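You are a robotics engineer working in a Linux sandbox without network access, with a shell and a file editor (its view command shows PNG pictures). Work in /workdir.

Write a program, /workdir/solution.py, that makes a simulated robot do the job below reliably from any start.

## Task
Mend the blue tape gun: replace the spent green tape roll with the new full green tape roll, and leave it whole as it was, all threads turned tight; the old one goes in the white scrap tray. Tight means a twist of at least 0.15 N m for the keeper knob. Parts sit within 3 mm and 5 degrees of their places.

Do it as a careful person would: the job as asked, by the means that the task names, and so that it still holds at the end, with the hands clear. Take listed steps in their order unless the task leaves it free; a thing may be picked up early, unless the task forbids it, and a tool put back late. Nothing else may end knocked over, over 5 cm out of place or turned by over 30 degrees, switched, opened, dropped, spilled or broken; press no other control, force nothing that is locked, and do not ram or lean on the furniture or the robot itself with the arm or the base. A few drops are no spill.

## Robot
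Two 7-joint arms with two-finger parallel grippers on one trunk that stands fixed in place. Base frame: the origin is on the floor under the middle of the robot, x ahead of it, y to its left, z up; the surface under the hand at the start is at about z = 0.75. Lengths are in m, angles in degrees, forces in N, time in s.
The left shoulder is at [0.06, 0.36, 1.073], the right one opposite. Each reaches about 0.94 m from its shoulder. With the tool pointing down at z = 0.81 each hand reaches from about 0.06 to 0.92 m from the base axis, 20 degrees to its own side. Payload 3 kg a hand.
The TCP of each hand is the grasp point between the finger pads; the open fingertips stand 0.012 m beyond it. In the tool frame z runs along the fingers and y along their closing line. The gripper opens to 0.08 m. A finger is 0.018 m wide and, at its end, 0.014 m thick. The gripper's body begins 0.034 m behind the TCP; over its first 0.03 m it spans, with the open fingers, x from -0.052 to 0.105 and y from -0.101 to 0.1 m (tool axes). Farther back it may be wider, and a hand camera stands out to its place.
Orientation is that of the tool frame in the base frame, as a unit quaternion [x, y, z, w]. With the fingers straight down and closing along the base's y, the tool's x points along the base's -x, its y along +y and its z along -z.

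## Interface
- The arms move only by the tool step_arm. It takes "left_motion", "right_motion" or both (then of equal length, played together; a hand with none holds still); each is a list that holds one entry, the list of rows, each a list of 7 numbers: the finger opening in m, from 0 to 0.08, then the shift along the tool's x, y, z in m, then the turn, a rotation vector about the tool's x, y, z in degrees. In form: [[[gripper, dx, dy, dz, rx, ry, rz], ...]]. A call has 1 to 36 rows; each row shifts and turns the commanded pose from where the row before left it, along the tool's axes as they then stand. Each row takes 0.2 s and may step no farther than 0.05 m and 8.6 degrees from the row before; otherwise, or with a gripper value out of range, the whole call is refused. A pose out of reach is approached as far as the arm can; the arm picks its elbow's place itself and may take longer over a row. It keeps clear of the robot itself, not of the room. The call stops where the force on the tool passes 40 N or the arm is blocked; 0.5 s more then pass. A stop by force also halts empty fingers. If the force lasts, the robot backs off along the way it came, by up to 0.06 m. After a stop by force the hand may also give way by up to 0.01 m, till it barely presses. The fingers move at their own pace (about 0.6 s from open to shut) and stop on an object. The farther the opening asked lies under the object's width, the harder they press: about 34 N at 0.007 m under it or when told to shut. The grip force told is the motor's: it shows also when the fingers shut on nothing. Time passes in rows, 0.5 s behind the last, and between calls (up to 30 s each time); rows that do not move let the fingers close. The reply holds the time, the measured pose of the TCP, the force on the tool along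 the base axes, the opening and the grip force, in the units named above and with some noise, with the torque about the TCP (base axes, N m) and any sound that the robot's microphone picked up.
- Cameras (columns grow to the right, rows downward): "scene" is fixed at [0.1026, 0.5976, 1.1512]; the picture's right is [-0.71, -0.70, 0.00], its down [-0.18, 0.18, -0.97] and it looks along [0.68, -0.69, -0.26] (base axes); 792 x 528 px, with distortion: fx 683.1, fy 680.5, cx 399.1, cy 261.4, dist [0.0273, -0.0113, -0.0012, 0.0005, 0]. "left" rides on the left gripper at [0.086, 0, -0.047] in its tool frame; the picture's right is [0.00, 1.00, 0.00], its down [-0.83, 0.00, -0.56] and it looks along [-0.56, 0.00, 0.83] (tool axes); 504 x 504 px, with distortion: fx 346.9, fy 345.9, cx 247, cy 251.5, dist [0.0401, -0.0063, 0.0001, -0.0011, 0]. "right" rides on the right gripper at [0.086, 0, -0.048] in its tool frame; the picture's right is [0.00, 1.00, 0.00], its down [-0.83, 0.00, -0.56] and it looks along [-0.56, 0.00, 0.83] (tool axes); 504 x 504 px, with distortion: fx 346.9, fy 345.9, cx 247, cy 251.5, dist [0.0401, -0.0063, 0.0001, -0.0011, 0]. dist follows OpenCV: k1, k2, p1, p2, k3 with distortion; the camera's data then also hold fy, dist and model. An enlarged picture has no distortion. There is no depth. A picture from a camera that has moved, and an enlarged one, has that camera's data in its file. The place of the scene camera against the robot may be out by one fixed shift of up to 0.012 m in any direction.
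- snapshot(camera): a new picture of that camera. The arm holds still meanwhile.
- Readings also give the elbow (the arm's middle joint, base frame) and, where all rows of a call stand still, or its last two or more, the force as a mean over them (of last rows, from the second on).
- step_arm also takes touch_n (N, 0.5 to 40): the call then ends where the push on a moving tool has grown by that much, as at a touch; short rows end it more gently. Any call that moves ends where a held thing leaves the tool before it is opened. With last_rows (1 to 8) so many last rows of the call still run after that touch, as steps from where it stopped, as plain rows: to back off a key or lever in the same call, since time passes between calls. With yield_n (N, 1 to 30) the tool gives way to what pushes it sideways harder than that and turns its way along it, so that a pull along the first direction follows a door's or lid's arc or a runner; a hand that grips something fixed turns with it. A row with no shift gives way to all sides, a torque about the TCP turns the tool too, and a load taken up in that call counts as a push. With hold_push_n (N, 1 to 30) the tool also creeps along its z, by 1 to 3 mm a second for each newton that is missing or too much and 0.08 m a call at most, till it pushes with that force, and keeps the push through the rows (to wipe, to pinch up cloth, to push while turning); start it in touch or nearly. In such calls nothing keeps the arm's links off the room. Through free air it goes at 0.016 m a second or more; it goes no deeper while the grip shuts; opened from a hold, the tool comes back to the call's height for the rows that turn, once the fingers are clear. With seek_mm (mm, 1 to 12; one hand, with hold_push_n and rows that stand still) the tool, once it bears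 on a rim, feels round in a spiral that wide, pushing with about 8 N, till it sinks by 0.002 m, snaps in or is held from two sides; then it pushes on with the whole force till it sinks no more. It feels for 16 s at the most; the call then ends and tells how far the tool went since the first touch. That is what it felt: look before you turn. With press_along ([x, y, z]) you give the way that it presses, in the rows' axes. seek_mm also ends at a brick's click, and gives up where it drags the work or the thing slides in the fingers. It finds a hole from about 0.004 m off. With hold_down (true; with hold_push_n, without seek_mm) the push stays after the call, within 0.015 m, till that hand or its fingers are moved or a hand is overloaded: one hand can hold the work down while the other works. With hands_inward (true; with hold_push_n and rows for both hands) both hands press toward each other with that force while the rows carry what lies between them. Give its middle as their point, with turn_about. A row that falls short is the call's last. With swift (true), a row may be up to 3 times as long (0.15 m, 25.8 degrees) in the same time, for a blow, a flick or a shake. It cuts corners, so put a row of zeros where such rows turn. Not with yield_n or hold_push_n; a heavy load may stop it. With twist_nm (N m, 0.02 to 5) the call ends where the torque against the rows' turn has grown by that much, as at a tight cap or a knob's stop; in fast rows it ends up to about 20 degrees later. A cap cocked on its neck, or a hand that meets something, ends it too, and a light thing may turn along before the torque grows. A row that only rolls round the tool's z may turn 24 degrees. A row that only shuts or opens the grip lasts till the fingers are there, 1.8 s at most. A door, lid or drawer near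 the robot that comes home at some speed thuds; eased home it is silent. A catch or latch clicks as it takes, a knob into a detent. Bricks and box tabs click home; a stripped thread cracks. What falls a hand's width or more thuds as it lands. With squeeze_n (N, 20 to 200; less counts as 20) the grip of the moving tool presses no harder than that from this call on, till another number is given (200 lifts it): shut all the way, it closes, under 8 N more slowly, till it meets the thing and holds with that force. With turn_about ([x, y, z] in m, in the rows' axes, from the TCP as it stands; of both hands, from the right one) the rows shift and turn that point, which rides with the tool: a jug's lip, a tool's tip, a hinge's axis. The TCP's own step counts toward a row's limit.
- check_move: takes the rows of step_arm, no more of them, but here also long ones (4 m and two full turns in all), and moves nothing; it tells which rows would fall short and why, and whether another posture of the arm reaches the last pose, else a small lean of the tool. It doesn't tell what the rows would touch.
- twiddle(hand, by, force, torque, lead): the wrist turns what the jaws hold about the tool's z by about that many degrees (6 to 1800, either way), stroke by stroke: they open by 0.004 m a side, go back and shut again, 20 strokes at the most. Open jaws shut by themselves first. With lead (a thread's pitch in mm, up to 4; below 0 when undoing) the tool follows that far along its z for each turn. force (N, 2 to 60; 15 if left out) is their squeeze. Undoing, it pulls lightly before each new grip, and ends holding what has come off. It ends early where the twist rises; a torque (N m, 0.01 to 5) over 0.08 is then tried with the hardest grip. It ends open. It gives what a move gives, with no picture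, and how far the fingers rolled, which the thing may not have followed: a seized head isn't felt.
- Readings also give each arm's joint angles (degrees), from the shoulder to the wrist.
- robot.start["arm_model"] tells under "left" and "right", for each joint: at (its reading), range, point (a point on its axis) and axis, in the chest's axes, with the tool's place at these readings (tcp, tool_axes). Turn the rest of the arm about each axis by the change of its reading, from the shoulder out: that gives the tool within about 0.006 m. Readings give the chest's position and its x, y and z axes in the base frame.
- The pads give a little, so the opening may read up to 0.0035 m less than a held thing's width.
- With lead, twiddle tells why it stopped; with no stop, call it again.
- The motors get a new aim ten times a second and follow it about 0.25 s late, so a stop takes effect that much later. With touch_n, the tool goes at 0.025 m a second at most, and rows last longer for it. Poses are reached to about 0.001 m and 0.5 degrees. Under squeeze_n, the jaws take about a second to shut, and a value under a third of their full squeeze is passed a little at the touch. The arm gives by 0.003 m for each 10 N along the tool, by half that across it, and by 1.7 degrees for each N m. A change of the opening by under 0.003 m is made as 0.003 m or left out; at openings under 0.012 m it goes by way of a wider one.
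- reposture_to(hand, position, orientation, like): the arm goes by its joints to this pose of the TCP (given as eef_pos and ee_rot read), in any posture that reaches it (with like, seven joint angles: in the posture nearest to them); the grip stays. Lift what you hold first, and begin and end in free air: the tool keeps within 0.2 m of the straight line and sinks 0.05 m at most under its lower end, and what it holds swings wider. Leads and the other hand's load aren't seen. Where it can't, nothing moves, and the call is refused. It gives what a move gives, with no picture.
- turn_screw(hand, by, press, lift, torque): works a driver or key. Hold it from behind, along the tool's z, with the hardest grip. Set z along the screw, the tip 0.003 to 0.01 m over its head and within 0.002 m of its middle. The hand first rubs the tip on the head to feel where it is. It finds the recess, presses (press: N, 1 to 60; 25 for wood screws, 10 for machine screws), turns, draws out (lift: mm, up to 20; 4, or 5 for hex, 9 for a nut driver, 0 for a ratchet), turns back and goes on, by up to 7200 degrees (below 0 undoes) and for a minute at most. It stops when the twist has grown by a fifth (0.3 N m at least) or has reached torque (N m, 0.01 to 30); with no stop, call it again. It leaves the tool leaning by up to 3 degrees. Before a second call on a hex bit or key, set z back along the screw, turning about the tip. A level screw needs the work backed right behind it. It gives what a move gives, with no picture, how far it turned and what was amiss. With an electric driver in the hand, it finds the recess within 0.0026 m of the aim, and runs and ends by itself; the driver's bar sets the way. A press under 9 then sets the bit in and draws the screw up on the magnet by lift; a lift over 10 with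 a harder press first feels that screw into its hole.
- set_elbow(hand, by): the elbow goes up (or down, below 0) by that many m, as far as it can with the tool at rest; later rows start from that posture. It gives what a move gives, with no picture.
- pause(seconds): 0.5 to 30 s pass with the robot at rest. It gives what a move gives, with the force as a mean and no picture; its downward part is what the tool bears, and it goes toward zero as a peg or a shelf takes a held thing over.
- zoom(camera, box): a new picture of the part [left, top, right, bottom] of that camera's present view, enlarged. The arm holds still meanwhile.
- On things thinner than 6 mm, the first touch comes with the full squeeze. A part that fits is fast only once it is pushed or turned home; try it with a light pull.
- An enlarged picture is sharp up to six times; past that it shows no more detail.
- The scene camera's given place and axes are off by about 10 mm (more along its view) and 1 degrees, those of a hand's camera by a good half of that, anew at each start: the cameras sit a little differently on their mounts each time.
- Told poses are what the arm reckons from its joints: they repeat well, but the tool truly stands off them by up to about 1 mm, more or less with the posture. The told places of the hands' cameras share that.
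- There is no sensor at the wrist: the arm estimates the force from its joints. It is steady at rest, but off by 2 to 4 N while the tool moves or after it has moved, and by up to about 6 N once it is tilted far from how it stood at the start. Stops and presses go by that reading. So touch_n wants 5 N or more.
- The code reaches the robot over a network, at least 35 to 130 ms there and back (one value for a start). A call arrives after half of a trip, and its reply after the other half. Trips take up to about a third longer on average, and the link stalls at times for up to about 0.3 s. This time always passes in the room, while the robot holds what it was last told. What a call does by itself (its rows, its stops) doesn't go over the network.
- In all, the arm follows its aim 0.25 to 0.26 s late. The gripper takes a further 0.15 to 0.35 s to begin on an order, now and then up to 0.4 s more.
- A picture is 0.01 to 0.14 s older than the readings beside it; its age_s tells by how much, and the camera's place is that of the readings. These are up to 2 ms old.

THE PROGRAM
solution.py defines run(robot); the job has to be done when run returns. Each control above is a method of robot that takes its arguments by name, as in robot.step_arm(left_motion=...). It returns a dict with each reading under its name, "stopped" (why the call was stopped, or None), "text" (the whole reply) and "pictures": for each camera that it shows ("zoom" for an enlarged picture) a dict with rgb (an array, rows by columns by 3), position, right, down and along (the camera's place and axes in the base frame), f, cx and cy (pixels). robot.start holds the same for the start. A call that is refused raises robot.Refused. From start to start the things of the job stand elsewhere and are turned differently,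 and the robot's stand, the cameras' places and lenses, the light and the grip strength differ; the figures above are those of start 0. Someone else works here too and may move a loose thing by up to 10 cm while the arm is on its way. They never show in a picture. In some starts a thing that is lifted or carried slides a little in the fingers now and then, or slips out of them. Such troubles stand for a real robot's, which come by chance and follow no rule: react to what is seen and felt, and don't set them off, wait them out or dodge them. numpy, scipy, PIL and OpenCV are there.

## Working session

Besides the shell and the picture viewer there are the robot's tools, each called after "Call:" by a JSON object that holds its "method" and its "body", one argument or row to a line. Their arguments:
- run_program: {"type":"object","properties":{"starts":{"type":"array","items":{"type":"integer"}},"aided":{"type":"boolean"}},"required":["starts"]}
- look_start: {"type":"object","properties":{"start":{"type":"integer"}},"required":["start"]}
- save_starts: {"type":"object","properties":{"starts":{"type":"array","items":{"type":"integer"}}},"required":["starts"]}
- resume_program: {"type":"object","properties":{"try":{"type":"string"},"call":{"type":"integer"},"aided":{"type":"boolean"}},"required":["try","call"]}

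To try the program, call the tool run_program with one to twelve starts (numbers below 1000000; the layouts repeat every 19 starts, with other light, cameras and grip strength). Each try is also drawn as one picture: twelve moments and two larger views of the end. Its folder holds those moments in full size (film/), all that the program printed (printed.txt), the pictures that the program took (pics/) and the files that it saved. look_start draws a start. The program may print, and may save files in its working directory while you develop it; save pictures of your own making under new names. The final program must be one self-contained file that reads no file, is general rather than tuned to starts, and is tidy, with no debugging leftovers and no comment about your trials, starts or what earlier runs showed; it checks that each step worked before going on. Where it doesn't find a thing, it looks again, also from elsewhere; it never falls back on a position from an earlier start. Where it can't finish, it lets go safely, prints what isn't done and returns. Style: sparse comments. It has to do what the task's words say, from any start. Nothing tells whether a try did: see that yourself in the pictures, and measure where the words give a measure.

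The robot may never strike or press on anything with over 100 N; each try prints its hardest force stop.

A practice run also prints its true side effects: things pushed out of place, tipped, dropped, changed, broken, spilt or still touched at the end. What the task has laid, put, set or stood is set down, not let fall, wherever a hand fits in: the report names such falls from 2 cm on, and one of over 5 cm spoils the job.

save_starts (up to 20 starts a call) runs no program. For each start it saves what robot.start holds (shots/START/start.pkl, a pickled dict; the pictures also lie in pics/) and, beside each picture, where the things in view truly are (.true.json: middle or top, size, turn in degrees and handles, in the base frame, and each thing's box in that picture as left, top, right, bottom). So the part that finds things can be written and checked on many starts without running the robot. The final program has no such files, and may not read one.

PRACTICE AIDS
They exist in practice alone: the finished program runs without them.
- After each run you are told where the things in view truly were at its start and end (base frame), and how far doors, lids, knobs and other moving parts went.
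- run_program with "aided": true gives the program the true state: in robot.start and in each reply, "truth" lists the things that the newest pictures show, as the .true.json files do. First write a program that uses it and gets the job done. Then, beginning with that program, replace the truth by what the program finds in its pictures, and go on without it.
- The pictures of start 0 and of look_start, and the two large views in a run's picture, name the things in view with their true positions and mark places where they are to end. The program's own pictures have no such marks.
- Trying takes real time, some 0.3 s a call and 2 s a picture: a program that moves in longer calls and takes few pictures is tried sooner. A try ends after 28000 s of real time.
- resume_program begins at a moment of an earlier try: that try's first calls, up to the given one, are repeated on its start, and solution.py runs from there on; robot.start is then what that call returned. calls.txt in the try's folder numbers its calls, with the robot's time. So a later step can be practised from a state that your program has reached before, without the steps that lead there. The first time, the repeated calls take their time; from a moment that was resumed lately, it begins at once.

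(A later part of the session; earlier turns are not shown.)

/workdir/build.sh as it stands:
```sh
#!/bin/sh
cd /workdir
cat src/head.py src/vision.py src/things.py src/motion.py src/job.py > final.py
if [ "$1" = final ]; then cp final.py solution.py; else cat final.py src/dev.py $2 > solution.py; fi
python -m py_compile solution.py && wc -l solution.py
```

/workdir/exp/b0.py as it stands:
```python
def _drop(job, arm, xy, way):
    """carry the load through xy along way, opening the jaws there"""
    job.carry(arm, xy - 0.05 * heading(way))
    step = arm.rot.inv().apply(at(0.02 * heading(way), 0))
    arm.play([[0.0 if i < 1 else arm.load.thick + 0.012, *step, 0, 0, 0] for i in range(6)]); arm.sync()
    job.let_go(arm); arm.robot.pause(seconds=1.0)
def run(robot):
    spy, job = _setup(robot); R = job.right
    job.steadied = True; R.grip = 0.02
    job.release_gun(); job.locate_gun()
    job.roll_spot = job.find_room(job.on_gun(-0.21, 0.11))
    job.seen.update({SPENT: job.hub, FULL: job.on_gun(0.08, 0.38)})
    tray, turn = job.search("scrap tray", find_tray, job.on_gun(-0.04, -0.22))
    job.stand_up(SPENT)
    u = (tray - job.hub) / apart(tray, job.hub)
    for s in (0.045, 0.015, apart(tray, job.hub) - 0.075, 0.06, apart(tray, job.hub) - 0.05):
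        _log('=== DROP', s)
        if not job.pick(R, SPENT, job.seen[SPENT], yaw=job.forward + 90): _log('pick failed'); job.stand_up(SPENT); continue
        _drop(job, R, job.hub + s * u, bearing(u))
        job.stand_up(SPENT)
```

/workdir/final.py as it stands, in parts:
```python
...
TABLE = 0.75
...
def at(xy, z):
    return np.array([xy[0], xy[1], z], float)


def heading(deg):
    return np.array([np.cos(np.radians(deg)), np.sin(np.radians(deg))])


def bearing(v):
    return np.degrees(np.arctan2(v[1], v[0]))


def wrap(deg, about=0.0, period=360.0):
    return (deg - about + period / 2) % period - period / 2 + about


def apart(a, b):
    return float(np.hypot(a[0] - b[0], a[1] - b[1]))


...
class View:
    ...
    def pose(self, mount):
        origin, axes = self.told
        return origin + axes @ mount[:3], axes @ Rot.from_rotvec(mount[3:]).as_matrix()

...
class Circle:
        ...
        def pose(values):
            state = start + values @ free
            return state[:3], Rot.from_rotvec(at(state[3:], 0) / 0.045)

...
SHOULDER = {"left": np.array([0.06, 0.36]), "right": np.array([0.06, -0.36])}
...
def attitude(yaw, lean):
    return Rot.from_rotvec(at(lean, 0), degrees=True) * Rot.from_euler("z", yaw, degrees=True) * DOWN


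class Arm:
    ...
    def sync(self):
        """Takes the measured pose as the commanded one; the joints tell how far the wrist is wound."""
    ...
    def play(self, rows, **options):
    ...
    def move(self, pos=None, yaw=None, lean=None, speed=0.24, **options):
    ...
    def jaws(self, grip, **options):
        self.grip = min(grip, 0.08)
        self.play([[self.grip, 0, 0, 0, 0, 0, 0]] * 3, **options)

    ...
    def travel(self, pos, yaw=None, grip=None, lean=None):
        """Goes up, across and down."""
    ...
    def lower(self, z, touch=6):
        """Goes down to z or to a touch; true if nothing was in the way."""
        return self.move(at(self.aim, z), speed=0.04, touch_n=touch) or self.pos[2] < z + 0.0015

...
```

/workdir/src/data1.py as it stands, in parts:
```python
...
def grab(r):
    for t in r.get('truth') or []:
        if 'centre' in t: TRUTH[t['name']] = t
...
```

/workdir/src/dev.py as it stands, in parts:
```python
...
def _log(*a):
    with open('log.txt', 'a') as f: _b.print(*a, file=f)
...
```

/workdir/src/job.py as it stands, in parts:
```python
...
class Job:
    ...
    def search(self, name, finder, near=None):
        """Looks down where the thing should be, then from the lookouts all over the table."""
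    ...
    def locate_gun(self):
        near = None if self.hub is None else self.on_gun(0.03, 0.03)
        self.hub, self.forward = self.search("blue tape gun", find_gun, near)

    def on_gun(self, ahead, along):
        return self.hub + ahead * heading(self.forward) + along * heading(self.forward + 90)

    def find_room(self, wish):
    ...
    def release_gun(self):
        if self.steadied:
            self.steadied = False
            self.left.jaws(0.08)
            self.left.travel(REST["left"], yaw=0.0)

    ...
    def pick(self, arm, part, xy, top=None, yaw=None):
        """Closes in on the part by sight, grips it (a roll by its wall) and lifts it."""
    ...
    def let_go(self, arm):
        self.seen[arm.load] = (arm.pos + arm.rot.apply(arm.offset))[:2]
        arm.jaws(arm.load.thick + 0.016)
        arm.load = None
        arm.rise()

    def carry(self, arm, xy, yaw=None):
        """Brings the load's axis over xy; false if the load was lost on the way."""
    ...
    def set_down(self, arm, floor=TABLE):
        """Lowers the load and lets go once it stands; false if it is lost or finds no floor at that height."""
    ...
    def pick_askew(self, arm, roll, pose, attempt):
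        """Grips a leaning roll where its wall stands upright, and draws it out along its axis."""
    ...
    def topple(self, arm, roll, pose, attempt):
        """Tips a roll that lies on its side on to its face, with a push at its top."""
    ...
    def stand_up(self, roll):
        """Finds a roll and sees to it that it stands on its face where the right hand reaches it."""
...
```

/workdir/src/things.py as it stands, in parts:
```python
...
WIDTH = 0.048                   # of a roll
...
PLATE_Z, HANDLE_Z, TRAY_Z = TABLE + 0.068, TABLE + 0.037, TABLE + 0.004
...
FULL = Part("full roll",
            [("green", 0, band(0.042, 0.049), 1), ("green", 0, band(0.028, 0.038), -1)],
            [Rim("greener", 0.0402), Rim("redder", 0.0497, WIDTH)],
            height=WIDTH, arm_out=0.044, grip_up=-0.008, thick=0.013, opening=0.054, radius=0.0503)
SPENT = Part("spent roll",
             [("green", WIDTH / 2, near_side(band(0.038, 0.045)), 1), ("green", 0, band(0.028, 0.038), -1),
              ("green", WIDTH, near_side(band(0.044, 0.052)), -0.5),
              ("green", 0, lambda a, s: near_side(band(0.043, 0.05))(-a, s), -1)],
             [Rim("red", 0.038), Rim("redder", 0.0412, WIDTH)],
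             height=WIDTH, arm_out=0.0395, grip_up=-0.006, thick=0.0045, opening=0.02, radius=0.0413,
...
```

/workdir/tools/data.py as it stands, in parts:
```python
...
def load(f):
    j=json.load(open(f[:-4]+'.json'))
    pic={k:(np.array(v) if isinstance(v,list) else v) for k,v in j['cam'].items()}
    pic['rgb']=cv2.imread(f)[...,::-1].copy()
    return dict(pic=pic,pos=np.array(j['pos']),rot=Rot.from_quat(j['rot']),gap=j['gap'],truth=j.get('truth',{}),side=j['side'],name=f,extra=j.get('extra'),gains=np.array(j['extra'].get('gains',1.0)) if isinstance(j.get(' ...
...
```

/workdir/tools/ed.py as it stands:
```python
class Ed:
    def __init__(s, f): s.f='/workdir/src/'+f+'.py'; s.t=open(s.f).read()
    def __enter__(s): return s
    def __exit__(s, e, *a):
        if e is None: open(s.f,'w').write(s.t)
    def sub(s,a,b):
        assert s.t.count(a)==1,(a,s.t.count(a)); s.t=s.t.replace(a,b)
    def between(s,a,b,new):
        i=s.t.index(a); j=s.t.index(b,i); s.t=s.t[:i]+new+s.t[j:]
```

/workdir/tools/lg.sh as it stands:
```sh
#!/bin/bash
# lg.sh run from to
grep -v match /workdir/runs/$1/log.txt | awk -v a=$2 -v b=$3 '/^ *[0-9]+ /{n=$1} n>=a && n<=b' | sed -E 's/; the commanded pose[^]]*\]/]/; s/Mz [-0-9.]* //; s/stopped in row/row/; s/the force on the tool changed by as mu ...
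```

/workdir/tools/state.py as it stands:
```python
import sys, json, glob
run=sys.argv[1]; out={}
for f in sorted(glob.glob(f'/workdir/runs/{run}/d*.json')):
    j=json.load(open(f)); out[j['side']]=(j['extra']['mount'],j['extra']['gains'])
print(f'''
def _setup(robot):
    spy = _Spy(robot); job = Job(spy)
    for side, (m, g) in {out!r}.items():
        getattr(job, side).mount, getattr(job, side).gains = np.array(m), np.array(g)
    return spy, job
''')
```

```bash
cd /workdir && cat > tools/ls.sh <<'E'
#!/bin/bash
# compact log with only one thing's truth: ls.sh run letter from to
/workdir/tools/lg.sh $1 ${3:-0} ${4:-9999} 400 | sed -E "/ look /s/\] .*($2\[[^]]*\][0-9]*).*/] \1/" | cut -c1-${5:-200}
E
chmod +x tools/ls.sh; tools/ls.sh 018_start41 S 12 70
```

```text
 12 r step t=293.1 [ 0.5707 -0.1895 0.95 ] F [-0.3 0.8 0.5] gap 0.0796 0.0 [study]
 13 look right [study] S[.624 -.172 .8]37
 14 r step t=295.9 [ 0.5865 -0.1266 0.9495] F [-1.1 -1.4 0.2] gap 0.0796 0.0 [study]
 15 look right [study] S[.624 -.172 .8]37
 16 r step t=300.3 [ 0.621 -0.2305 0.9494] F [ 0.3 -0.1 0.8] gap 0.0796 0.0 [study]
 17 look right [study] S[.624 -.172 .8]37
 pose 3 0.0413 [ 0.6231 -0.1703 0.801 ] slant 44 way -115 share 0.79 score 0.283
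 pose 3 0.0503 [ 0.6196 -0.1789 0.7987] slant 33 way -120 share 0.44 score 0.212
 18 r step t=307.9 [ 0.5701 -0.1903 0.8848] F [-1. 0.3 1.4] gap 0.0285 0.0 [pick_askew]
 19 r step t=308.7 [ 0.5697 -0.1892 0.8536] F [-1.9 -0.1 1.9] gap 0.0285 0.0 [pick_askew]
 20 r step t=311.2 [ 0.5822 -0.1642 0.8127] F [-1.7 0.6 2.1] gap 0.0285 0.0 {'touch_n': 6} [pick_askew]
 21 r step t=312.7 [ 0.5828 -0.1648 0.8136] F [-2.6 -0.3 4.9] gap 0.0031 32.3 [pick_askew]
 22 r step t=315.3 [ 0.5677 -0.1952 0.8489] F [-2. 0.7 0.1] gap 0.0031 32.7 {'touch_n': 12} [pick_askew]
 23 r step t=316.3 [ 0.567 -0.1952 0.8847] F [-2.9 -0.1 0.4] gap 0.0031 32.1 [pick_askew]
 24 r step t=320.0 [ 0.4014 -0.0108 0.8853] F [ 0.5 -1.4 0. ] gap 0.0031 31.8 [put_aside/carry]
 25 r step t=321.7 [ 0.4019 -0.0112 0.8268] F [-1.2 -0.7 -0.6] gap 0.0031 32.1 [put_aside/set_down]
 26 r step t=324.0 [ 0.4019 -0.0109 0.7932] F [-0.2 -1.2 0.7] gap 0.0031 32.1 {'touch_n': 5} ["row 6 (right hand): touch] [put_aside/set_down]
 27 r step t=325.5 [ 0.4021 -0.0107 0.7941] F [-0.2 -1.1 0.8] gap 0.0199 0.0 [put_aside/set_down/let_go]
 28 r step t=327.2 [ 0.4021 -0.0109 0.8856] F [ 0.5 -0.1 0.1] gap 0.0199 0.1 [put_aside/set_down/let_go]
 29 r step t=331.2 [ 0.3677 -0.0279 1.0008] F [0.1 0.4 0.3] gap 0.0199 0.0 [study/search]
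 30 look right [study/search] S[.438 -.027 .774]0
 pose 1 0.0413 [ 0.4379 -0.0277 0.7765] slant 3 way -23 share 0.74 score 0.0473
 31 r step t=333.8 [ 0.3932 -0.0676 0.9512] F [ 0.3 0.9 -0.5] gap 0.08 0.0 [study]
 32 look right [study] S[.438 -.027 .774]0
 33 r step t=336.6 [ 0.3828 -0.0044 0.9508] F [-0.1 -1.7 -0.5] gap 0.08 0.0 [study]
 34 look right [study] S[.438 -.027 .774]0
 35 r step t=341.0 [ 0.4549 -0.0854 0.9509] F [-0.8 -0.3 1.1] gap 0.08 0.0 [study]
 36 look right [study] S[.438 -.027 .774]0
 pose 3 0.0413 [ 0.4377 -0.0284 0.7761] slant 3 way 11 share 0.77 score 0.223
 pose 3 0.0503 [ 0.444 -0.0244 0.7813] slant 8 way -145 share 0.44 score 0.172
=== DROP 0.045
 37 r step t=343.7 [ 0.3981 -0.026 0.9028] F [0.2 0.7 0.6] gap 0.0195 0.1 [pick]
 38 look right [pick] S[.438 -.027 .774]0
 circle red [ 0.4375 -0.0282 0.7992] share 0.90 slant 0.0
 39 r step t=344.9 [ 0.3982 -0.0258 0.8335] F [-1.1 -0.4 1.7] gap 0.0195 0.1 [pick]
 40 look right [pick] S[.438 -.027 .774]0
 circle red [ 0.4377 -0.0279 0.7992] share 0.56 slant 0.0
 41 r step t=345.9 [ 0.3981 -0.0251 0.8336] F [-0.9 0.1 1.3] gap 0.0195 0.0 [pick]
 42 r step t=348.0 [ 0.3987 -0.0255 0.7931] F [-0.2 -0.1 2. ] gap 0.0195 0.1 {'touch_n': 6} [pick]
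 43 r step t=349.6 [ 0.3986 -0.0255 0.7931] F [-0.2 -0.1 1.9] gap 0.0027 31.9 [pick]
 44 r step t=351.8 [ 0.3987 -0.0263 0.8858] F [ 0.6 -0.5 -0.7] gap 0.0027 31.9 [pick]
 45 r step t=354.5 [ 0.6018 -0.1433 0.8864] F [-0.6 -0.5 0.9] gap 0.0027 32.0 [carry]
 46 r step t=356.2 [ 0.5895 -0.2632 0.8864] F [0. 1.2 1. ] gap 0.0168 0.0 []
 47 r step t=357.4 [ 0.5895 -0.2631 0.8865] F [0. 1.2 0.9] gap 0.0207 0.1 [let_go]
 48 r paus t=358.9 [ 0.5895 -0.2631 0.8864] F [0. 1.2 0.8] gap 0.0207 0.1 {'seconds': 1.0} []
 49 r step t=362.3 [ 0.5593 -0.2657 0.9991] F [ 0.9 -0.4 -0.8] gap 0.0207 0.1 [study/search]
 50 look right [study/search] S[.628 -.186 .806]46
 pose 1 0.0413 [ 0.6267 -0.1869 0.8084] slant 49 way -102 share 0.83 score 0.0678
 51 r step t=364.3 [ 0.5697 -0.2037 0.9496] F [-0.2 -1.8 1. ] gap 0.08 0.0 [study]
 52 look right [study] S[.628 -.186 .806]46
 53 r step t=367.1 [ 0.5867 -0.142 0.9507] F [-0.7 -0.1 0.5] gap 0.08 0.0 [study]
 54 look right [study] S[.628 -.186 .806]46
 55 r step t=371.5 [ 0.618 -0.2466 0.9496] F [ 0.1 0.1 -0.7] gap 0.08 0.0 [study]
 56 look right [study] S[.628 -.186 .806]46
 pose 3 0.0413 [ 0.628 -0.1847 0.8072] slant 52 way -101 share 0.88 score 0.422
 pose 3 0.0503 [ 0.6258 -0.1917 0.804 ] slant 44 way -106 share 0.55 score 0.357
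 57 r step t=378.8 [ 0.5822 -0.2186 0.8849] F [-0.8 0. 1.1] gap 0.0289 0.3 [pick_askew]
 58 r step t=379.6 [ 0.5816 -0.2175 0.8581] F [-2.2 0.2 2.2] gap 0.0289 0.1 [pick_askew]
 59 r step t=382.1 [ 0.5873 -0.1901 0.8172] F [-1.9 0.6 1.9] gap 0.0289 0.1 {'touch_n': 6} [pick_askew]
 60 r step t=383.6 [ 0.5879 -0.1912 0.8186] F [-2.5 -0.9 4.6] gap 0.0043 31.7 [pick_askew]
 61 r step t=386.1 [ 0.5796 -0.2284 0.8476] F [-0.9 0.2 -0.6] gap 0.0039 32.9 {'touch_n': 12} [pick_askew]
 62 r step t=387.0 [ 0.5797 -0.2287 0.8846] F [-0.5 0. 0. ] gap 0.0039 31.9 [pick_askew]
 63 r step t=389.2 [ 0.4654 -0.0985 0.8876] F [-0.3 1.2 -0.2] gap 0.0039 32.5 ['right hand out of reach, approached as far as the arm can: row 8 (row 8: joint 1, 7 at its end (1 is at the shoulder); s
 64 r step t=390.1 [ 0.4621 -0.0974 0.8874] F [-0.3 0.6 0.2] gap 0.0039 32.2 ['right hand out of reach, approached as far as the arm can: row 1 (row 1: joint 1, 7 at its end (1 is at the shoulder); sh
 65 r step t=391.6 [ 0.4596 -0.0954 0.8883] F [0.2 0.1 0.3] gap 0.0039 31.9 ['right hand out of reach, approached as far as the arm can: row 1 (row 1: joint 1, 7 at its end (1 is at the shoulder); sho
```

```bash
cd /workdir && cat > /tmp/e4.py <<'E'
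import sys; sys.path.insert(0,'/workdir/tools')
from ed import Ed
with Ed('motion') as e:
    e.sub('''    def rise(self):''','''    def yaw_for(self, xy, wish, play):
        """The yaw nearest to the wish within that much of the middle of the wrist's range."""
        middle = bearing(xy - SHOULDER[self.side]) + (42 if self.side == "right" else -42)
        return middle + np.clip(wrap(wish - middle), -play, play)

    def rise(self):''')
with Ed('job') as e:
    e.sub('''        yaw = arm.yaw if yaw is None else yaw
        for _ in range(3):
            if not self.still_holds''','''        yaw = arm.yaw_for(xy, arm.yaw, 130) if yaw is None else yaw
        for _ in range(3):
            if not self.still_holds''')
    e.between('''        way = bearing(pose.axis)
        across''','''        if arm.travel(above''','''        way, slant = bearing(pose.axis), min(pose.slant, 35 if attempt < 2 else 15)
        yaw, lean = arm.yaw_for(pose.xy, way, 155), slant * heading(way + 90)
        across = attitude(yaw, pose.slant * heading(way + 90)).apply([0, 1, 0])
        side = np.sign(across[:2] @ (pose.xy - self.on_gun(0.06, 0.03))) * (-1) ** attempt
        grip = pose.centre + (WIDTH / 2 + roll.grip_up - 0.002) * pose.axis + side * roll.arm_out * across
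        above = grip + attitude(yaw, lean).apply([0, 0, -0.05])
''')
E
python /tmp/e4.py; ./build.sh dev exp/b.py
```

```text
1164 solution.py
```

Call:
{"method": "resume_program", "body": {
  "try": "016_start41",
  "call": 69,
  "aided": true
}}

```text
start 41: the program crashed; ended at 664 s after 227 calls; force stops 0; side effects: none; picture: runs/019_start41/film.png
truly, at the start (base frame, m): blue tape gun middle [0.686, -0.08, 0.792], turned -91.0 degrees; full green tape roll middle [0.75, 0.281, 0.774], turned -75.0 degrees; keeper knob middle [0.647, -0.146, 0.822], turned -91.0 degrees; spent green tape roll middle [0.647, -0.146, 0.787], turned -91.0 degrees; white scrap tray top [0.622, -0.357, 0.754], turned -115.0 degrees; ball of used tape middle [0.578, 0.135, 0.762], turned 10.0 degrees; ball of used tape middle [0.632, 0.225, 0.762], turned -40.0 degrees; ball of used tape middle [0.552, 0.285, 0.762], turned -90.0 degrees; white scrap tray middle [0.622, -0.357, 0.767], turned -115.0 degrees; marker pen middle [0.565, 0.02, 0.759], turned -86.0 degrees; empty tape core middle [0.588, 0.39, 0.774], turned -50.0 degrees; tape middle [0.894, -0.263, 0.774], turned to 0.0 degrees (shut 0.0, open 75.0)
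truly, at the end (base frame, m): blue tape gun middle [0.679, -0.067, 0.792], turned -80.0 degrees; full green tape roll middle [0.75, 0.281, 0.774], turned -75.0 degrees; keeper knob middle [0.437, -0.192, 0.76], turned -141.0 degrees; spent green tape roll middle [0.714, -0.272, 0.791], turned 158.0 degrees; tape middle [0.899, -0.252, 0.774], turned to 0.0 degrees (shut 0.0, open 75.0); white scrap tray middle [0.617, -0.374, 0.767], turned -113.0 degrees; tape middle [0.92, -0.143, 0.782], turned to 0.0 degrees (shut 0.0, open 75.0); spare tape roll middle [0.938, -0.274, 0.774], turned -90.0 degrees; tape middle [0.915, -0.132, 0.781], turned to 0.0 degrees (shut 0.0, open 75.0); tape middle [0.928, -0.152, 0.782], turned to 0.0 degrees (shut 0.0, open 75.0); tape middle [0.913, -0.12, 0.781], turned to 0.0 degrees (shut 0.0, open 75.0); tape middle [0.939, -0.159, 0.782], turned to 0.0 degrees (shut 0.0, open 75.0); tape middle [0.915, -0.108, 0.781], turned to 0.0 degrees (shut 0.0, open 75.0); tape middle [0.95, -0.162, 0.782], turned to 0.0 degrees (shut 0.0, open 75.0); tape middle [0.92, -0.097, 0.781], turned to 0.0 degrees (shut 0.0, open 75.0); tape middle [0.962, -0.162, 0.782], turned to 0.0 degrees (shut 0.0, open 75.0)
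truly, parts that move: tape turns from 0 (shut) to 75 (open) degrees: 0 at the start, 0 to 0 on the way, 0 at the end; tape gun brake nut turns from 0 (shut) to 180 (open) degrees: 0 at the start, 0 to 0 on the way, 0 at the end; tape gun hub turns from 0 (shut) to 360 (open) degrees: -0 at the start, -0 to -0 on the way, -0 at the end; tape gun guide turns from 0 (shut) to 45 (open) degrees: -0 at the start, -0 to -0 on the way, -0 at the end; tape turns from 0 (shut) to 75 (open) degrees: 0 at the start, 0 to 0 on the way, 0 at the end; tape turns from 0 (shut) to 75 (open) degrees: 0 at the start, 0 to 0 on the way, 0 at the end; tape turns from 0 (shut) to 75 (open) degrees: 0 at the start, 0 to 0 on the way, 0 at the end; tape turns from 0 (shut) to 75 (open) degrees: 0 at the start, 0 to 0 on the way, 0 at the end
Traceback (most recent call last):
  File "solution.py", line 1164, in run
    job.stand_up(SPENT)
    ~~~~~~~~~~~~^^^^^^^
  File "solution.py", line 988, in stand_up
    raise Failure(f"the {roll.name} can't be stood up")
<run_path>.Failure: the spent roll can't be stood up
```

```bash
cd /workdir && tools/ls.sh 019_start41 S 44 230 170 | grep -v -E "\[study\]$|\[study/search\]$|look right \[study\]|circle|pose 1|0.0503|\[pick\]|let_go" | sed -E 's/ F \[[^]]*\]//; s/ t=[0-9.]*//' | head -90
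```

```text
 45 r step [ 0.5986 -0.1422 0.8849] gap 0.0039 32.0 [carry]
 46 r step [ 0.5861 -0.2612 0.8857] gap 0.016 0.2 []
 48 r paus [ 0.5862 -0.2611 0.8858] gap 0.0199 0.0 {'seconds': 1.0} []
 50 look right [study/search] S[.623 -.177 .801]37
 pose 3 0.0413 [ 0.6231 -0.1734 0.8 ] slant 45 way -112 share 0.80 score 0.3
 57 r step [ 0.5706 -0.2039 0.8856] gap 0.0289 0.1 [pick_askew]
 58 r step [ 0.5706 -0.204 0.8449] gap 0.0289 0.0 [pick_askew]
 59 r step [ 0.5808 -0.1782 0.803 ] gap 0.0289 0.1 {'touch_n': 6} [pick_askew]
 60 r step [ 0.5812 -0.1795 0.8053] gap 0.0027 32.0 [pick_askew]
 61 r step [ 0.5676 -0.2112 0.8384] gap 0.0027 31.8 {'touch_n': 12} [pick_askew]
 62 r step [ 0.5675 -0.2106 0.8854] gap 0.0027 32.4 [pick_askew]
 63 r step [ 0.4108 -0.0494 0.8851] gap 0.0027 32.1 [put_aside/carry]
 64 r step [ 0.4107 -0.0496 0.8282] gap 0.0027 32.3 [put_aside/set_down]
 65 r step [ 0.4107 -0.0497 0.789 ] gap 0.0027 32.1 {'touch_n': 5} ["row 6 (right hand): touch] [put_aside/set_down]
 66 r step [ 0.4103 -0.0497 0.8856] gap 0.0 24.7 ['heard: thud', 'row 8 (right hand): the held thing left the tool] [put_aside/set_down]
 69 look right [study/search] S[.439 -.023 .774]0
 pose 3 0.0413 [ 0.4389 -0.0238 0.7747] slant 2 way 35 share 0.77 score 0.22
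=== DROP 0.015
 84 r step [ 0.6024 -0.112 0.8841] gap 0.0027 32.1 [carry]
 85 r step [ 0.5906 -0.2313 0.8848] gap 0.0168 0.0 []
 87 r paus [ 0.5906 -0.2317 0.8846] gap 0.0207 0.1 {'seconds': 1.0} []
 89 look right [study/search] S[.643 -.146 .806]34
 pose 3 0.0413 [ 0.64 -0.1489 0.8054] slant 41 way 55 share 0.94 score 0.699
 96 r step [ 0.6293 -0.0944 0.8841] gap 0.0285 0.1 [pick_askew]
 97 r step [ 0.6291 -0.0939 0.8585] gap 0.0285 0.2 [pick_askew]
 98 r step [ 0.614 -0.1162 0.82 ] gap 0.0285 0.1 {'touch_n': 6} ["row 7 (right hand): touch] [pick_askew]
 99 r step [ 0.6145 -0.1153 0.8213] gap 0.0035 31.7 [pick_askew]
100 r step [ 0.6329 -0.0891 0.8572] gap 0.0035 32.6 {'touch_n': 12} [pick_askew]
101 r step [ 0.6327 -0.0889 0.8848] gap 0.0035 31.9 [pick_askew]
102 r step [0.4059 0.0008 0.8862] gap 0.0031 31.7 [put_aside/carry]
103 r step [0.4064 0.0013 0.8266] gap 0.0031 32.1 [put_aside/set_down]
104 r step [0.4059 0.0015 0.7928] gap 0.0031 32.6 {'touch_n': 5} ["row 6 (right hand): touch] [put_aside/set_down]
108 look right [study/search] S[.439 -.021 .774]0
 pose 3 0.0413 [ 0.4383 -0.0224 0.7766] slant 3 way 0 share 0.76 score 0.22
=== DROP 0.13174813668242497
123 r step [ 0.5911 -0.2279 0.8848] gap 0.0035 32.1 [carry]
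124 r step [ 0.5784 -0.3469 0.8852] gap 0.0168 0.0 []
126 r paus [ 0.5784 -0.347 0.8852] gap 0.0207 0.2 {'seconds': 1.0} []
128 look right [study/search] S[.666 -.238 .791]90
 pose 3 0.0413 [ 0.665 -0.2349 0.7942] slant 82 way 77 share 0.95 score 0.664
135 r step [ 0.6524 -0.2891 0.885 ] gap 0.0 23.0 [topple]
136 r step [ 0.6527 -0.2889 0.8761] gap 0.0 23.3 [topple]
137 r step [ 0.6524 -0.2888 0.8356] gap 0.0 22.8 {'touch_n': 6} [topple]
138 r step [ 0.667 -0.2265 0.836 ] gap 0.0 22.8 {'touch_n': 8} ["row 10 (right hand): touch] [topple]
139 r step [ 0.6667 -0.2269 0.885 ] gap 0.0 23.1 [topple]
141 look right [study/search] S[.679 -.224 .792]90
 pose 3 0.0413 [ 0.6779 -0.2215 0.7944] slant 81 way 79 share 0.95 score 0.657
148 r step [ 0.6876 -0.1678 0.8838] gap 0.0 25.4 [topple]
149 r step [ 0.6879 -0.1678 0.8757] gap 0.0 24.9 [topple]
150 r step [ 0.6881 -0.1679 0.8348] gap 0.0 24.9 {'touch_n': 6} [topple]
151 r step [ 0.6722 -0.2516 0.8348] gap 0.0 25.3 {'touch_n': 8} [topple]
152 r step [ 0.6717 -0.251 0.8841] gap 0.0 25.1 [topple]
154 look right [study/search] S[.669 -.289 .791]90
 pose 3 0.0413 [ 0.6687 -0.2891 0.7922] slant 86 way 67 share 0.94 score 0.64
161 r step [ 0.6475 -0.3405 0.8839] gap 0.0 24.6 [topple]
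162 r step [ 0.6475 -0.3406 0.8726] gap 0.0 25.0 [topple]
163 r step [ 0.6475 -0.3405 0.8332] gap 0.0 24.6 {'touch_n': 6} [topple]
164 r step [ 0.6802 -0.2621 0.8328] gap 0.0 24.9 {'touch_n': 8} [topple]
165 r step [ 0.68 -0.2628 0.8841] gap 0.0 25.3 [topple]
167 look right [study/search] S[.694 -.232 .791]90
 pose 3 0.0413 [ 0.6929 -0.2322 0.7931] slant 84 way 66 share 0.94 score 0.661
174 r step [ 0.7137 -0.1824 0.885 ] gap 0.0 25.4 [topple]
175 r step [ 0.7139 -0.1825 0.874 ] gap 0.0 24.7 [topple]
176 r step [ 0.7142 -0.1823 0.8381] gap 0.0 24.7 {'touch_n': 6} ["row 6 (right hand): touch] [topple]
177 r step [ 0.714 -0.1827 0.8845] gap 0.0 25.2 [topple]
179 look right [study/search] S[.694 -.232 .791]90
 pose 3 0.0413 [ 0.693 -0.232 0.7934] slant 84 way 66 share 0.93 score 0.666
186 r step [ 0.6708 -0.2826 0.8751] gap 0.0 21.8 [topple]
187 r step [ 0.6709 -0.2823 0.835 ] gap 0.0 21.7 {'touch_n': 6} [topple]
188 r step [ 0.7051 -0.2053 0.8344] gap 0.0 22.0 {'touch_n': 8} [topple]
189 r step [ 0.7048 -0.2045 0.8846] gap 0.0 21.6 [topple]
191 look right [study/search] S[.744 -.217 .792]90
 pose 3 0.0413 [ 0.7435 -0.2156 0.7941] slant 82 way 64 share 0.94 score 0.665
198 r step [ 0.7671 -0.1663 0.8847] gap 0.0 24.7 [topple]
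199 r step [ 0.7674 -0.167 0.8759] gap 0.0 25.3 [topple]
200 r step [ 0.7674 -0.1671 0.8347] gap 0.0 24.9 {'touch_n': 6} [topple]
201 r step [ 0.73 -0.2431 0.8359] gap 0.0 24.5 {'touch_n': 8} [topple]
202 r step [ 0.7293 -0.2426 0.8846] gap 0.0 25.4 [topple]
204 look right [study/search] S[.714 -.272 .791]90
 pose 3 0.0413 [ 0.714 -0.2706 0.7928] slant 83 way 68 share 0.94 score 0.66
211 r step [ 0.6935 -0.3224 0.8754] gap 0.0 25.5 [topple]
212 r step [ 0.693 -0.3226 0.8341] gap 0.0 25.1 {'touch_n': 6} [topple]
213 r step [ 0.7249 -0.2436 0.8336] gap 0.0 25.2 {'touch_n': 8} [topple]
214 r step [ 0.7248 -0.2444 0.8845] gap 0.0 24.7 [topple]
216 look right [study/search] S[.737 -.214 .791]90
 pose 3 0.0413 [ 0.7368 -0.2116 0.7925] slant 81 way 68 share 0.93 score 0.625
223 r step [ 0.7569 -0.162 0.8842] gap 0.0 24.6 [topple]
224 r step [ 0.7569 -0.1619 0.8743] gap 0.0 24.7 [topple]
225 r step [ 0.7571 -0.1616 0.8333] gap 0.0 24.6 {'touch_n': 6} [topple]
226 r step [ 0.7254 -0.2408 0.8335] gap 0.0 25.2 {'touch_n': 8} [topple]
```

```bash
cd /workdir && cat > /tmp/e5.py <<'E'
import sys; sys.path.insert(0,'/workdir/tools')
from ed import Ed
with Ed('job') as e:
    e.between('    def pick_askew(','    def stand_up(','''    def pick_askew(self, arm, roll, pose, attempt):
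        """Grips a leaning roll where its wall stands upright."""
        way, slant = bearing(pose.axis), min(pose.slant - 5, 35 if attempt < 2 else 15)
        yaw = arm.yaw_for(pose.xy, way, 155)
        across = attitude(yaw, pose.slant * heading(way + 90)).apply([0, 1, 0])
        side = np.sign(across[:2] @ (pose.xy - self.on_gun(0.06, 0.03))) * (-1) ** attempt
        grip = pose.centre + (WIDTH / 2 + roll.grip_up - 0.002) * pose.axis + side * roll.arm_out * across
        if arm.grab(grip, yaw, slant * heading(way + 90), roll.thick):
            arm.load = roll
            arm.offset = np.array([0, -side * roll.arm_out, roll.grip_up + 0.0003 * (pose.slant - slant - 10)])

    def tip_over(self, arm, roll, pose):
        """Takes a roll that lies on its side by its faces, and tips it on to one of them at the free spot."""
        way, out = bearing(pose.axis), bearing(self.roll_spot - SHOULDER[arm.side])
        yaw, lean = wrap(way + 90, arm.yaw_for(pose.xy, 0, 0), 180), (pose.slant - 85) * heading(way + 90)
        if arm.grab(pose.centre + attitude(yaw, lean).apply([0, 0, 0.009 - roll.radius]), yaw, lean, WIDTH):
            arm.move(at(arm.aim, TABLE + 0.2), speed=0.1)
            spot, yaw = self.roll_spot - 0.035 * heading(out), arm.yaw_for(self.roll_spot, wrap(out + 90, yaw, 180), 155)
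            if arm.move(at(spot, TABLE + 0.2), yaw, 42 * heading(out - 90), speed=0.16):
                arm.move(at(spot, TABLE + 0.12), speed=0.12)
            self.seen[roll] = arm.aim[:2]
            if arm.gap > 0.03:
                arm.lower(TABLE + 0.06)
            arm.jaws(0.08)
            arm.move(arm.aim + arm.rot.apply([0, 0, -0.04]), speed=0.06)
            arm.rise()

''')
    e.sub('self.topple(arm, roll, pose, attempt)','self.tip_over(arm, roll, pose)')
with Ed('motion') as e:
    e.sub('''    def holds(self, part):''','''    def grab(self, pos, yaw, lean, thick):
        """Comes in along the leaning fingers, grips and draws back; true if it holds something that thick."""
        opening, held = thick + 0.028, False
        above = pos + attitude(yaw, lean).apply([0, 0, -0.05])
        if self.travel(above, yaw, min(opening, 0.08), lean):
            self.move(pos, speed=0.04, touch_n=6)
            self.jaws(0.0)
            held = abs(self.gap - thick) < 0.004 and self.move(above, speed=0.04, touch_n=12)
            if not held:
                self.jaws(opening)
                self.move(above, speed=0.06)
        self.rise()
        return held

    def holds(self, part):''')
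E
python /tmp/e5.py; sed -i 's/for s in (0.045, 0.015, .*/for s in (apart(tray, job.hub) - 0.075, 0.06, apart(tray, job.hub) - 0.05, 0.075, apart(tray, job.hub) - 0.09, apart(tray, job.hub) - 0.03):/' exp/b0.py; python tools/state.py 016_start41 > exp/b.py; cat exp/b0.py >> exp/b.py; ./build.sh dev exp/b.py
cat > tools/rec.sh <<'E'
#!/bin/bash
/workdir/tools/ls.sh $1 $2 ${3:-0} ${4:-9999} 220 | grep -v -E "study\]$|search\]$|look [a-z]* \[[a-z_/]*study\]|circle|pose 1|pick\]|let_go|paus|\[\]$" | sed -E 's/ F \[[^]]*\]//; s/ t=[0-9.]*//; s/ step//'
E
chmod +x tools/rec.sh
```

```text
1175 solution.py
```

Call:
{"method": "resume_program", "body": {
  "try": "016_start41",
  "call": 69,
  "aided": true
}}

```text
start 41: the program ran to its end; ended at 780 s after 290 calls; force stops 0; side effects: rg old was dropped, not set down; picture: runs/020_start41/film.png
truly, at the start (base frame, m): blue tape gun middle [0.686, -0.08, 0.792], turned -91.0 degrees; full green tape roll middle [0.75, 0.281, 0.774], turned -75.0 degrees; keeper knob middle [0.647, -0.146, 0.822], turned -91.0 degrees; spent green tape roll middle [0.647, -0.146, 0.787], turned -91.0 degrees; white scrap tray top [0.622, -0.357, 0.754], turned -115.0 degrees; ball of used tape middle [0.578, 0.135, 0.762], turned 10.0 degrees; ball of used tape middle [0.632, 0.225, 0.762], turned -40.0 degrees; ball of used tape middle [0.552, 0.285, 0.762], turned -90.0 degrees; white scrap tray middle [0.622, -0.357, 0.767], turned -115.0 degrees; marker pen middle [0.565, 0.02, 0.759], turned -86.0 degrees; empty tape core middle [0.588, 0.39, 0.774], turned -50.0 degrees; tape middle [0.894, -0.263, 0.774], turned to 0.0 degrees (shut 0.0, open 75.0)
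truly, at the end (base frame, m): blue tape gun middle [0.681, -0.085, 0.792], turned -95.0 degrees; full green tape roll middle [0.75, 0.281, 0.774], turned -75.0 degrees; keeper knob middle [0.437, -0.192, 0.76], turned -141.0 degrees; spent green tape roll middle [0.497, -0.098, 0.774], turned 104.0 degrees; white scrap tray top [0.622, -0.358, 0.754], turned -114.0 degrees; marker pen middle [0.565, 0.02, 0.759], turned -86.0 degrees; empty tape core middle [0.588, 0.39, 0.774], turned -50.0 degrees; white scrap tray middle [0.622, -0.358, 0.767], turned -114.0 degrees; ball of used tape middle [0.552, 0.285, 0.762], turned -90.0 degrees; ball of used tape middle [0.578, 0.135, 0.762], turned 10.0 degrees; ball of used tape middle [0.632, 0.225, 0.762], turned -40.0 degrees; tape middle [0.899, -0.252, 0.774], turned to 0.0 degrees (shut 0.0, open 75.0)
truly, parts that move: tape turns from 0 (shut) to 75 (open) degrees: 0 at the start, 0 to 0 on the way, 0 at the end; tape gun brake nut turns from 0 (shut) to 180 (open) degrees: 0 at the start, 0 to 0 on the way, 0 at the end; tape gun hub turns from 0 (shut) to 360 (open) degrees: -0 at the start, -0 to -0 on the way, -0 at the end; tape gun guide turns from 0 (shut) to 45 (open) degrees: -0 at the start, -0 to -0 on the way, -0 at the end; tape turns from 0 (shut) to 75 (open) degrees: 0 at the start, 0 to 0 on the way, 0 at the end; tape turns from 0 (shut) to 75 (open) degrees: 0 at the start, 0 to 0 on the way, 0 at the end; tape turns from 0 (shut) to 75 (open) degrees: 0 at the start, 0 to 0 on the way, 0 at the end; tape turns from 0 (shut) to 75 (open) degrees: 0 at the start, 0 to 0 on the way, 0 at the end
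```

```bash
cd /workdir && tools/rec.sh 020_start41 S 36 | cut -c1-190 | grep -v 0.0503
```

```text
 pose 3 0.0413 [ 0.4373 -0.0289 0.7758] slant 3 way 6 share 0.77 score 0.226
=== DROP 0.13077389767777559
 45 r [ 0.5915 -0.2307 0.8856] gap 0.0027 32.0 [carry]
 50 look right [study/search] S[.667 -.231 .791]90
 pose 3 0.0413 [ 0.6665 -0.228 0.7921] slant 82 way 75 share 0.95 score 0.68
 57 r [ 0.6657 -0.2313 0.8841] gap 0.076 0.3 [tip_over]
 58 r [ 0.6654 -0.2314 0.8739] gap 0.076 0.0 [tip_over]
 59 r [ 0.6663 -0.2296 0.8242] gap 0.076 0.1 {'touch_n': 6} [tip_over]
 60 r [ 0.6663 -0.2297 0.8243] gap 0.0484 32.1 [tip_over]
 61 r [ 0.6659 -0.2316 0.8733] gap 0.0484 31.9 {'touch_n': 12} [tip_over]
 62 r [ 0.6655 -0.2316 0.884 ] gap 0.0484 32.1 [tip_over]
 63 r [ 0.6656 -0.2313 0.9489] gap 0.0484 31.8 [tip_over]
 64 r [ 0.4113 -0.0519 0.9493] gap 0.0484 31.6 [tip_over]
 65 r [ 0.4115 -0.0514 0.8691] gap 0.0484 31.5 [tip_over]
 66 r [ 0.4118 -0.0512 0.8239] gap 0.0484 32.1 {'touch_n': 6} ["row 7 (right hand): touch] [tip_over]
 67 r [ 0.4118 -0.0512 0.8239] gap 0.08 0.1 [tip_over]
 68 r [ 0.3918 -0.0696 0.8531] gap 0.08 0.1 [tip_over]
 69 r [ 0.3917 -0.0693 0.8846] gap 0.08 0.1 [tip_over]
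 71 look right [study/search] S[.406 -.051 .774]0
 pose 3 0.0413 [ 0.4056 -0.053 0.7767] slant 3 way 20 share 0.76 score 0.226
=== DROP 0.06
 86 r [ 0.5996 -0.1597 0.8843] gap 0.0035 32.2 [carry]
 91 look right [study/search] S[.648 -.247 .792]90
 pose 3 0.0413 [ 0.6479 -0.2452 0.7936] slant 82 way 78 share 0.95 score 0.662
 98 r [ 0.6473 -0.2491 0.8848] gap 0.076 0.0 [tip_over]
 99 r [ 0.6472 -0.2492 0.8752] gap 0.076 0.1 [tip_over]
100 r [ 0.647 -0.2468 0.8263] gap 0.076 0.1 {'touch_n': 6} [tip_over]
101 r [ 0.647 -0.2469 0.8265] gap 0.048 31.7 [tip_over]
102 r [ 0.6467 -0.2487 0.8754] gap 0.048 31.8 {'touch_n': 12} [tip_over]
103 r [ 0.6467 -0.249 0.8845] gap 0.048 32.1 [tip_over]
104 r [ 0.6462 -0.2491 0.9499] gap 0.048 32.4 [tip_over]
105 r [ 0.4116 -0.0501 0.9489] gap 0.048 31.7 [tip_over]
106 r [ 0.4117 -0.0507 0.8686] gap 0.048 31.8 [tip_over]
109 r [ 0.3917 -0.0679 0.8541] gap 0.08 0.0 [tip_over]
110 r [ 0.3921 -0.0679 0.8848] gap 0.08 0.0 [tip_over]
112 look right [study/search] S[.411 -.052 .774]180
 pose 3 0.0413 [ 0.41 -0.0534 0.7757] slant 4 way 24 share 0.76 score 0.228
=== DROP 0.15577389767777555
127 r [ 0.59 -0.2546 0.8844] gap 0.0027 31.8 [carry]
132 look right [study/search] S[.646 -.363 .796]90
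 pose 3 0.0413 [ 0.644 -0.3636 0.7984] slant 88 way 76 share 0.95 score 0.662
139 r [ 0.6454 -0.3598 0.8845] gap 0.076 0.0 [tip_over]
140 r [ 0.6449 -0.3599 0.8797] gap 0.076 0.1 [tip_over]
141 r [ 0.6441 -0.363 0.8304] gap 0.076 0.1 {'touch_n': 6} [tip_over]
142 r [ 0.6441 -0.3629 0.8304] gap 0.0472 32.2 [tip_over]
143 r [ 0.6451 -0.3611 0.8798] gap 0.0472 32.3 {'touch_n': 12} [tip_over]
144 r [ 0.6451 -0.3609 0.8841] gap 0.0472 32.3 [tip_over]
145 r [ 0.6452 -0.3603 0.9496] gap 0.0472 32.1 [tip_over]
146 r [ 0.4128 -0.0515 0.9487] gap 0.0472 32.0 [tip_over]
147 r [ 0.4124 -0.0514 0.8688] gap 0.0472 31.9 [tip_over]
148 r [ 0.4128 -0.0507 0.8215] gap 0.0472 31.4 {'touch_n': 6} ["row 8 (right hand): touch] [tip_over]
149 r [ 0.4128 -0.0507 0.8215] gap 0.08 0.0 [tip_over]
150 r [ 0.3929 -0.069 0.8513] gap 0.08 0.0 [tip_over]
151 r [ 0.3923 -0.0682 0.8856] gap 0.08 0.0 [tip_over]
153 look right [study/search] S[.416 -.05 .774]0
 pose 3 0.0413 [ 0.4158 -0.0511 0.7769] slant 2 way 10 share 0.77 score 0.224
=== DROP 0.075
168 r [ 0.5984 -0.1745 0.8839] gap 0.0035 31.7 [carry]
173 look right [study/search] S[.659 -.208 .795]39
 pose 3 0.0413 [ 0.6569 -0.2068 0.7955] slant 45 way -40 share 0.94 score 0.612
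180 r [ 0.6625 -0.2623 0.8851] gap 0.0328 0.0 [pick_askew]
181 r [ 0.6626 -0.2628 0.8484] gap 0.0328 0.1 [pick_askew]
182 r [ 0.6412 -0.2449 0.8066] gap 0.0328 0.0 {'touch_n': 6} [pick_askew]
183 r [ 0.6416 -0.2448 0.8079] gap 0.0039 31.9 [pick_askew]
184 r [ 0.6623 -0.2637 0.8474] gap 0.0035 31.9 {'touch_n': 12} [pick_askew]
185 r [ 0.6625 -0.2633 0.8853] gap 0.0035 31.8 [pick_askew]
186 r [ 0.4137 -0.0575 0.8837] gap 0.0 24.9 ['row 14 (right hand): the held thing left the tool] [put_aside/carry]
189 look right [study/search] S[.436 -.022 .774]0
 pose 3 0.0413 [ 0.4362 -0.0227 0.7744] slant 0 way 147 share 0.81 score 0.222
=== DROP 0.11577389767777557
204 r [ 0.5942 -0.2149 0.8851] gap 0.0039 32.3 [carry]
209 look right [study/search] S[.667 -.228 .791]90
 pose 3 0.0413 [ 0.6657 -0.2251 0.7927] slant 82 way 75 share 0.95 score 0.675
216 r [ 0.6644 -0.2285 0.885 ] gap 0.076 0.0 [tip_over]
217 r [ 0.6641 -0.2284 0.8747] gap 0.076 0.1 [tip_over]
218 r [ 0.6645 -0.2265 0.8256] gap 0.076 0.1 {'touch_n': 6} [tip_over]
219 r [ 0.6646 -0.2262 0.8255] gap 0.0484 32.0 [tip_over]
220 r [ 0.6644 -0.2277 0.8584] gap 0.0215 0.0 {'touch_n': 12} ['row 5 (right hand): the held thing left the tool] [tip_over]
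221 r [ 0.6645 -0.2278 0.858 ] gap 0.0757 0.0 [tip_over]
222 r [ 0.6648 -0.2289 0.8748] gap 0.0757 0.0 [tip_over]
223 r [ 0.6647 -0.2287 0.8845] gap 0.0757 0.0 [tip_over]
225 look right [study/search] S[.668 -.224 .792]90
 pose 3 0.0413 [ 0.6657 -0.2226 0.7944] slant 83 way 79 share 0.96 score 0.665
232 r [ 0.6653 -0.2265 0.8851] gap 0.0757 0.0 [tip_over]
233 r [ 0.6649 -0.2259 0.8766] gap 0.0757 0.0 [tip_over]
234 r [ 0.6656 -0.2242 0.8267] gap 0.0757 0.0 {'touch_n': 6} [tip_over]
235 r [ 0.6656 -0.2243 0.8269] gap 0.0472 31.9 [tip_over]
236 r [ 0.6652 -0.2263 0.8769] gap 0.0472 32.2 {'touch_n': 12} [tip_over]
237 r [ 0.6651 -0.2261 0.8844] gap 0.0472 32.1 [tip_over]
238 r [ 0.6654 -0.2259 0.95 ] gap 0.0472 32.1 [tip_over]
239 r [ 0.4119 -0.0515 0.9498] gap 0.0472 31.8 [tip_over]
240 r [ 0.4116 -0.0511 0.8694] gap 0.0472 31.3 [tip_over]
241 r [ 0.4122 -0.0517 0.8246] gap 0.0472 31.9 {'touch_n': 6} ["row 7 (right hand): touch] [tip_over]
242 r [ 0.4117 -0.0513 0.8246] gap 0.08 0.0 [tip_over]
243 r [ 0.3917 -0.0685 0.8545] gap 0.08 0.0 [tip_over]
244 r [ 0.3923 -0.0685 0.8849] gap 0.08 0.2 [tip_over]
246 look right [study/search] S[.413 -.05 .774]0
 pose 3 0.0413 [ 0.4122 -0.0516 0.7763] slant 2 way 11 share 0.78 score 0.225
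=== DROP 0.17577389767777557
261 r [ 0.5891 -0.2726 0.8837] gap 0.0027 32.5 [carry]
266 look right [study/search] S[.64 -.384 .796]90
 pose 3 0.0413 [ 0.639 -0.383 0.798] slant 88 way 67 share 0.94 score 0.662
273 r [ 0.6404 -0.379 0.8846] gap 0.0757 0.0 [tip_over]
274 r [ 0.6405 -0.3793 0.8793] gap 0.0757 0.0 [tip_over]
275 r [ 0.6395 -0.3813 0.8301] gap 0.0757 0.1 {'touch_n': 6} [tip_over]
276 r [ 0.6394 -0.3815 0.8299] gap 0.0476 31.9 [tip_over]
277 r [ 0.6409 -0.379 0.8794] gap 0.0472 31.0 {'touch_n': 12} [tip_over]
278 r [ 0.6407 -0.379 0.8844] gap 0.0472 30.6 [tip_over]
279 r [ 0.6404 -0.379 0.9495] gap 0.0472 30.2 [tip_over]
280 r [ 0.4523 -0.1087 0.9501] gap 0.0 22.0 ['heard: thud', 'row 13 (right hand): the held thing left the tool] [tip_over]
281 r [ 0.4523 -0.1088 0.95 ] gap 0.08 0.1 [tip_over]
282 r [ 0.4352 -0.1237 0.9833] gap 0.08 0.0 [tip_over]
284 look right [study/search] S[.497 -.098 .774]180
 pose 3 0.0413 [ 0.4961 -0.0989 0.7756] slant 3 way -0 share 0.77 score 0.223
```

```bash
cd /workdir && tools/lg.sh 016_start45 46 84 140 | grep -v circle | awk '{print $1,$2,$3,$NF}' | tr '\n' ';'; grep -l "left the tool" runs/0*/log.txt
cat > exp/c0.py <<'E'
def _drop(job, arm, xy, way):
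    job.carry(arm, xy - 0.05 * heading(way), job.forward + 90)
    step = arm.rot.inv().apply(at(0.02 * heading(way), 0))
    arm.play([[0.0 if i < 1 else arm.load.thick + 0.012, *step, 0, 0, 0] for i in range(6)]); arm.sync()
    job.let_go(arm); arm.robot.pause(seconds=1.0)
def run(robot):
    spy, job = _setup(robot); R = job.right
    job.steadied = True
    job.release_gun(); job.locate_gun()
    job.roll_spot = job.find_room(job.on_gun(-0.21, 0.11))
    tray, turn = job.search("scrap tray", find_tray, job.on_gun(-0.04, -0.22))
    job.seen.update({SPENT: tray, FULL: job.on_gun(0.08, 0.38)})
    job.stand_up(SPENT)
    u = (tray - job.hub) / apart(tray, job.hub)
    for s in (apart(tray, job.hub) - 0.075, 0.06, apart(tray, job.hub) - 0.03):
        _log('=== DROP', s)
        if not job.pick(R, SPENT, job.seen[SPENT], yaw=job.forward + 90): _log('pick failed'); job.stand_up(SPENT); continue
        _drop(job, R, job.hub + s * u, bearing(u))
        job.stand_up(SPENT)
    job.pick(R, SPENT, job.seen[SPENT], yaw=job.forward + 90); job.carry(R, tray); job.set_down(R, TRAY_Z)
    job.stand_up(FULL)
    for a, s in ((-0.02, 0.01), (-0.05, 0.03), (0.0, 0.09), (-0.01, 0.17), (0.05, 0.06)):
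        _log('=== DROP FULL', a, s)
        if not job.pick(R, FULL, job.seen[FULL]): _log('pick failed'); job.stand_up(FULL); continue
        _drop(job, R, job.on_gun(a, s), bearing(job.on_gun(a, s) - job.roll_spot))
        job.stand_up(FULL); job.locate_gun()
E
python tools/state.py 016_start45 > exp/c.py; cat exp/c0.py >> exp/c.py; ./build.sh dev exp/c.py
```

```text
46 r step [unscrew];47 r step [put_aside/carry];48 r step [put_aside/set_down];49 r step [put_aside/set_down];50 r step [put_aside/set_down/let_go];51 r step [put_aside/set_down/let_go];52 r step [find_room];53 look right .767]0;free [ 0.4019 -0.0964];54 r step [search];55 look right .767]0;56 r step [sight/sight_hub];57 r step [sight/sight_hub];58 look right .767]0;59 r step [pick];60 r step [pick];61 look right .767]0;62 r step [pick];63 look right .767]0;64 r step [pick];65 r step [pick];66 r step [pick];67 r step [pick];68 r step [carry];69 look right .767]0;tray_stands True  True;70 look right .767]0;sits_square True [-0.0003 -0.0073];71 r step [carry];72 r step [set_down];73 r step [set_down];74 r step [set_down/let_go];75 r step [set_down/let_go];76 r step [search];77 look right .767]0;78 look right .767]0;79 l step [release_gun];80 l step [release_gun];81 l step [release_gun];82 r step [locate/search];83 look right .767]0;84 r step [pick];runs/010_start25/log.txt
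runs/016_start41/log.txt
runs/019_start41/log.txt
runs/020_start41/log.txt
1181 solution.py
```

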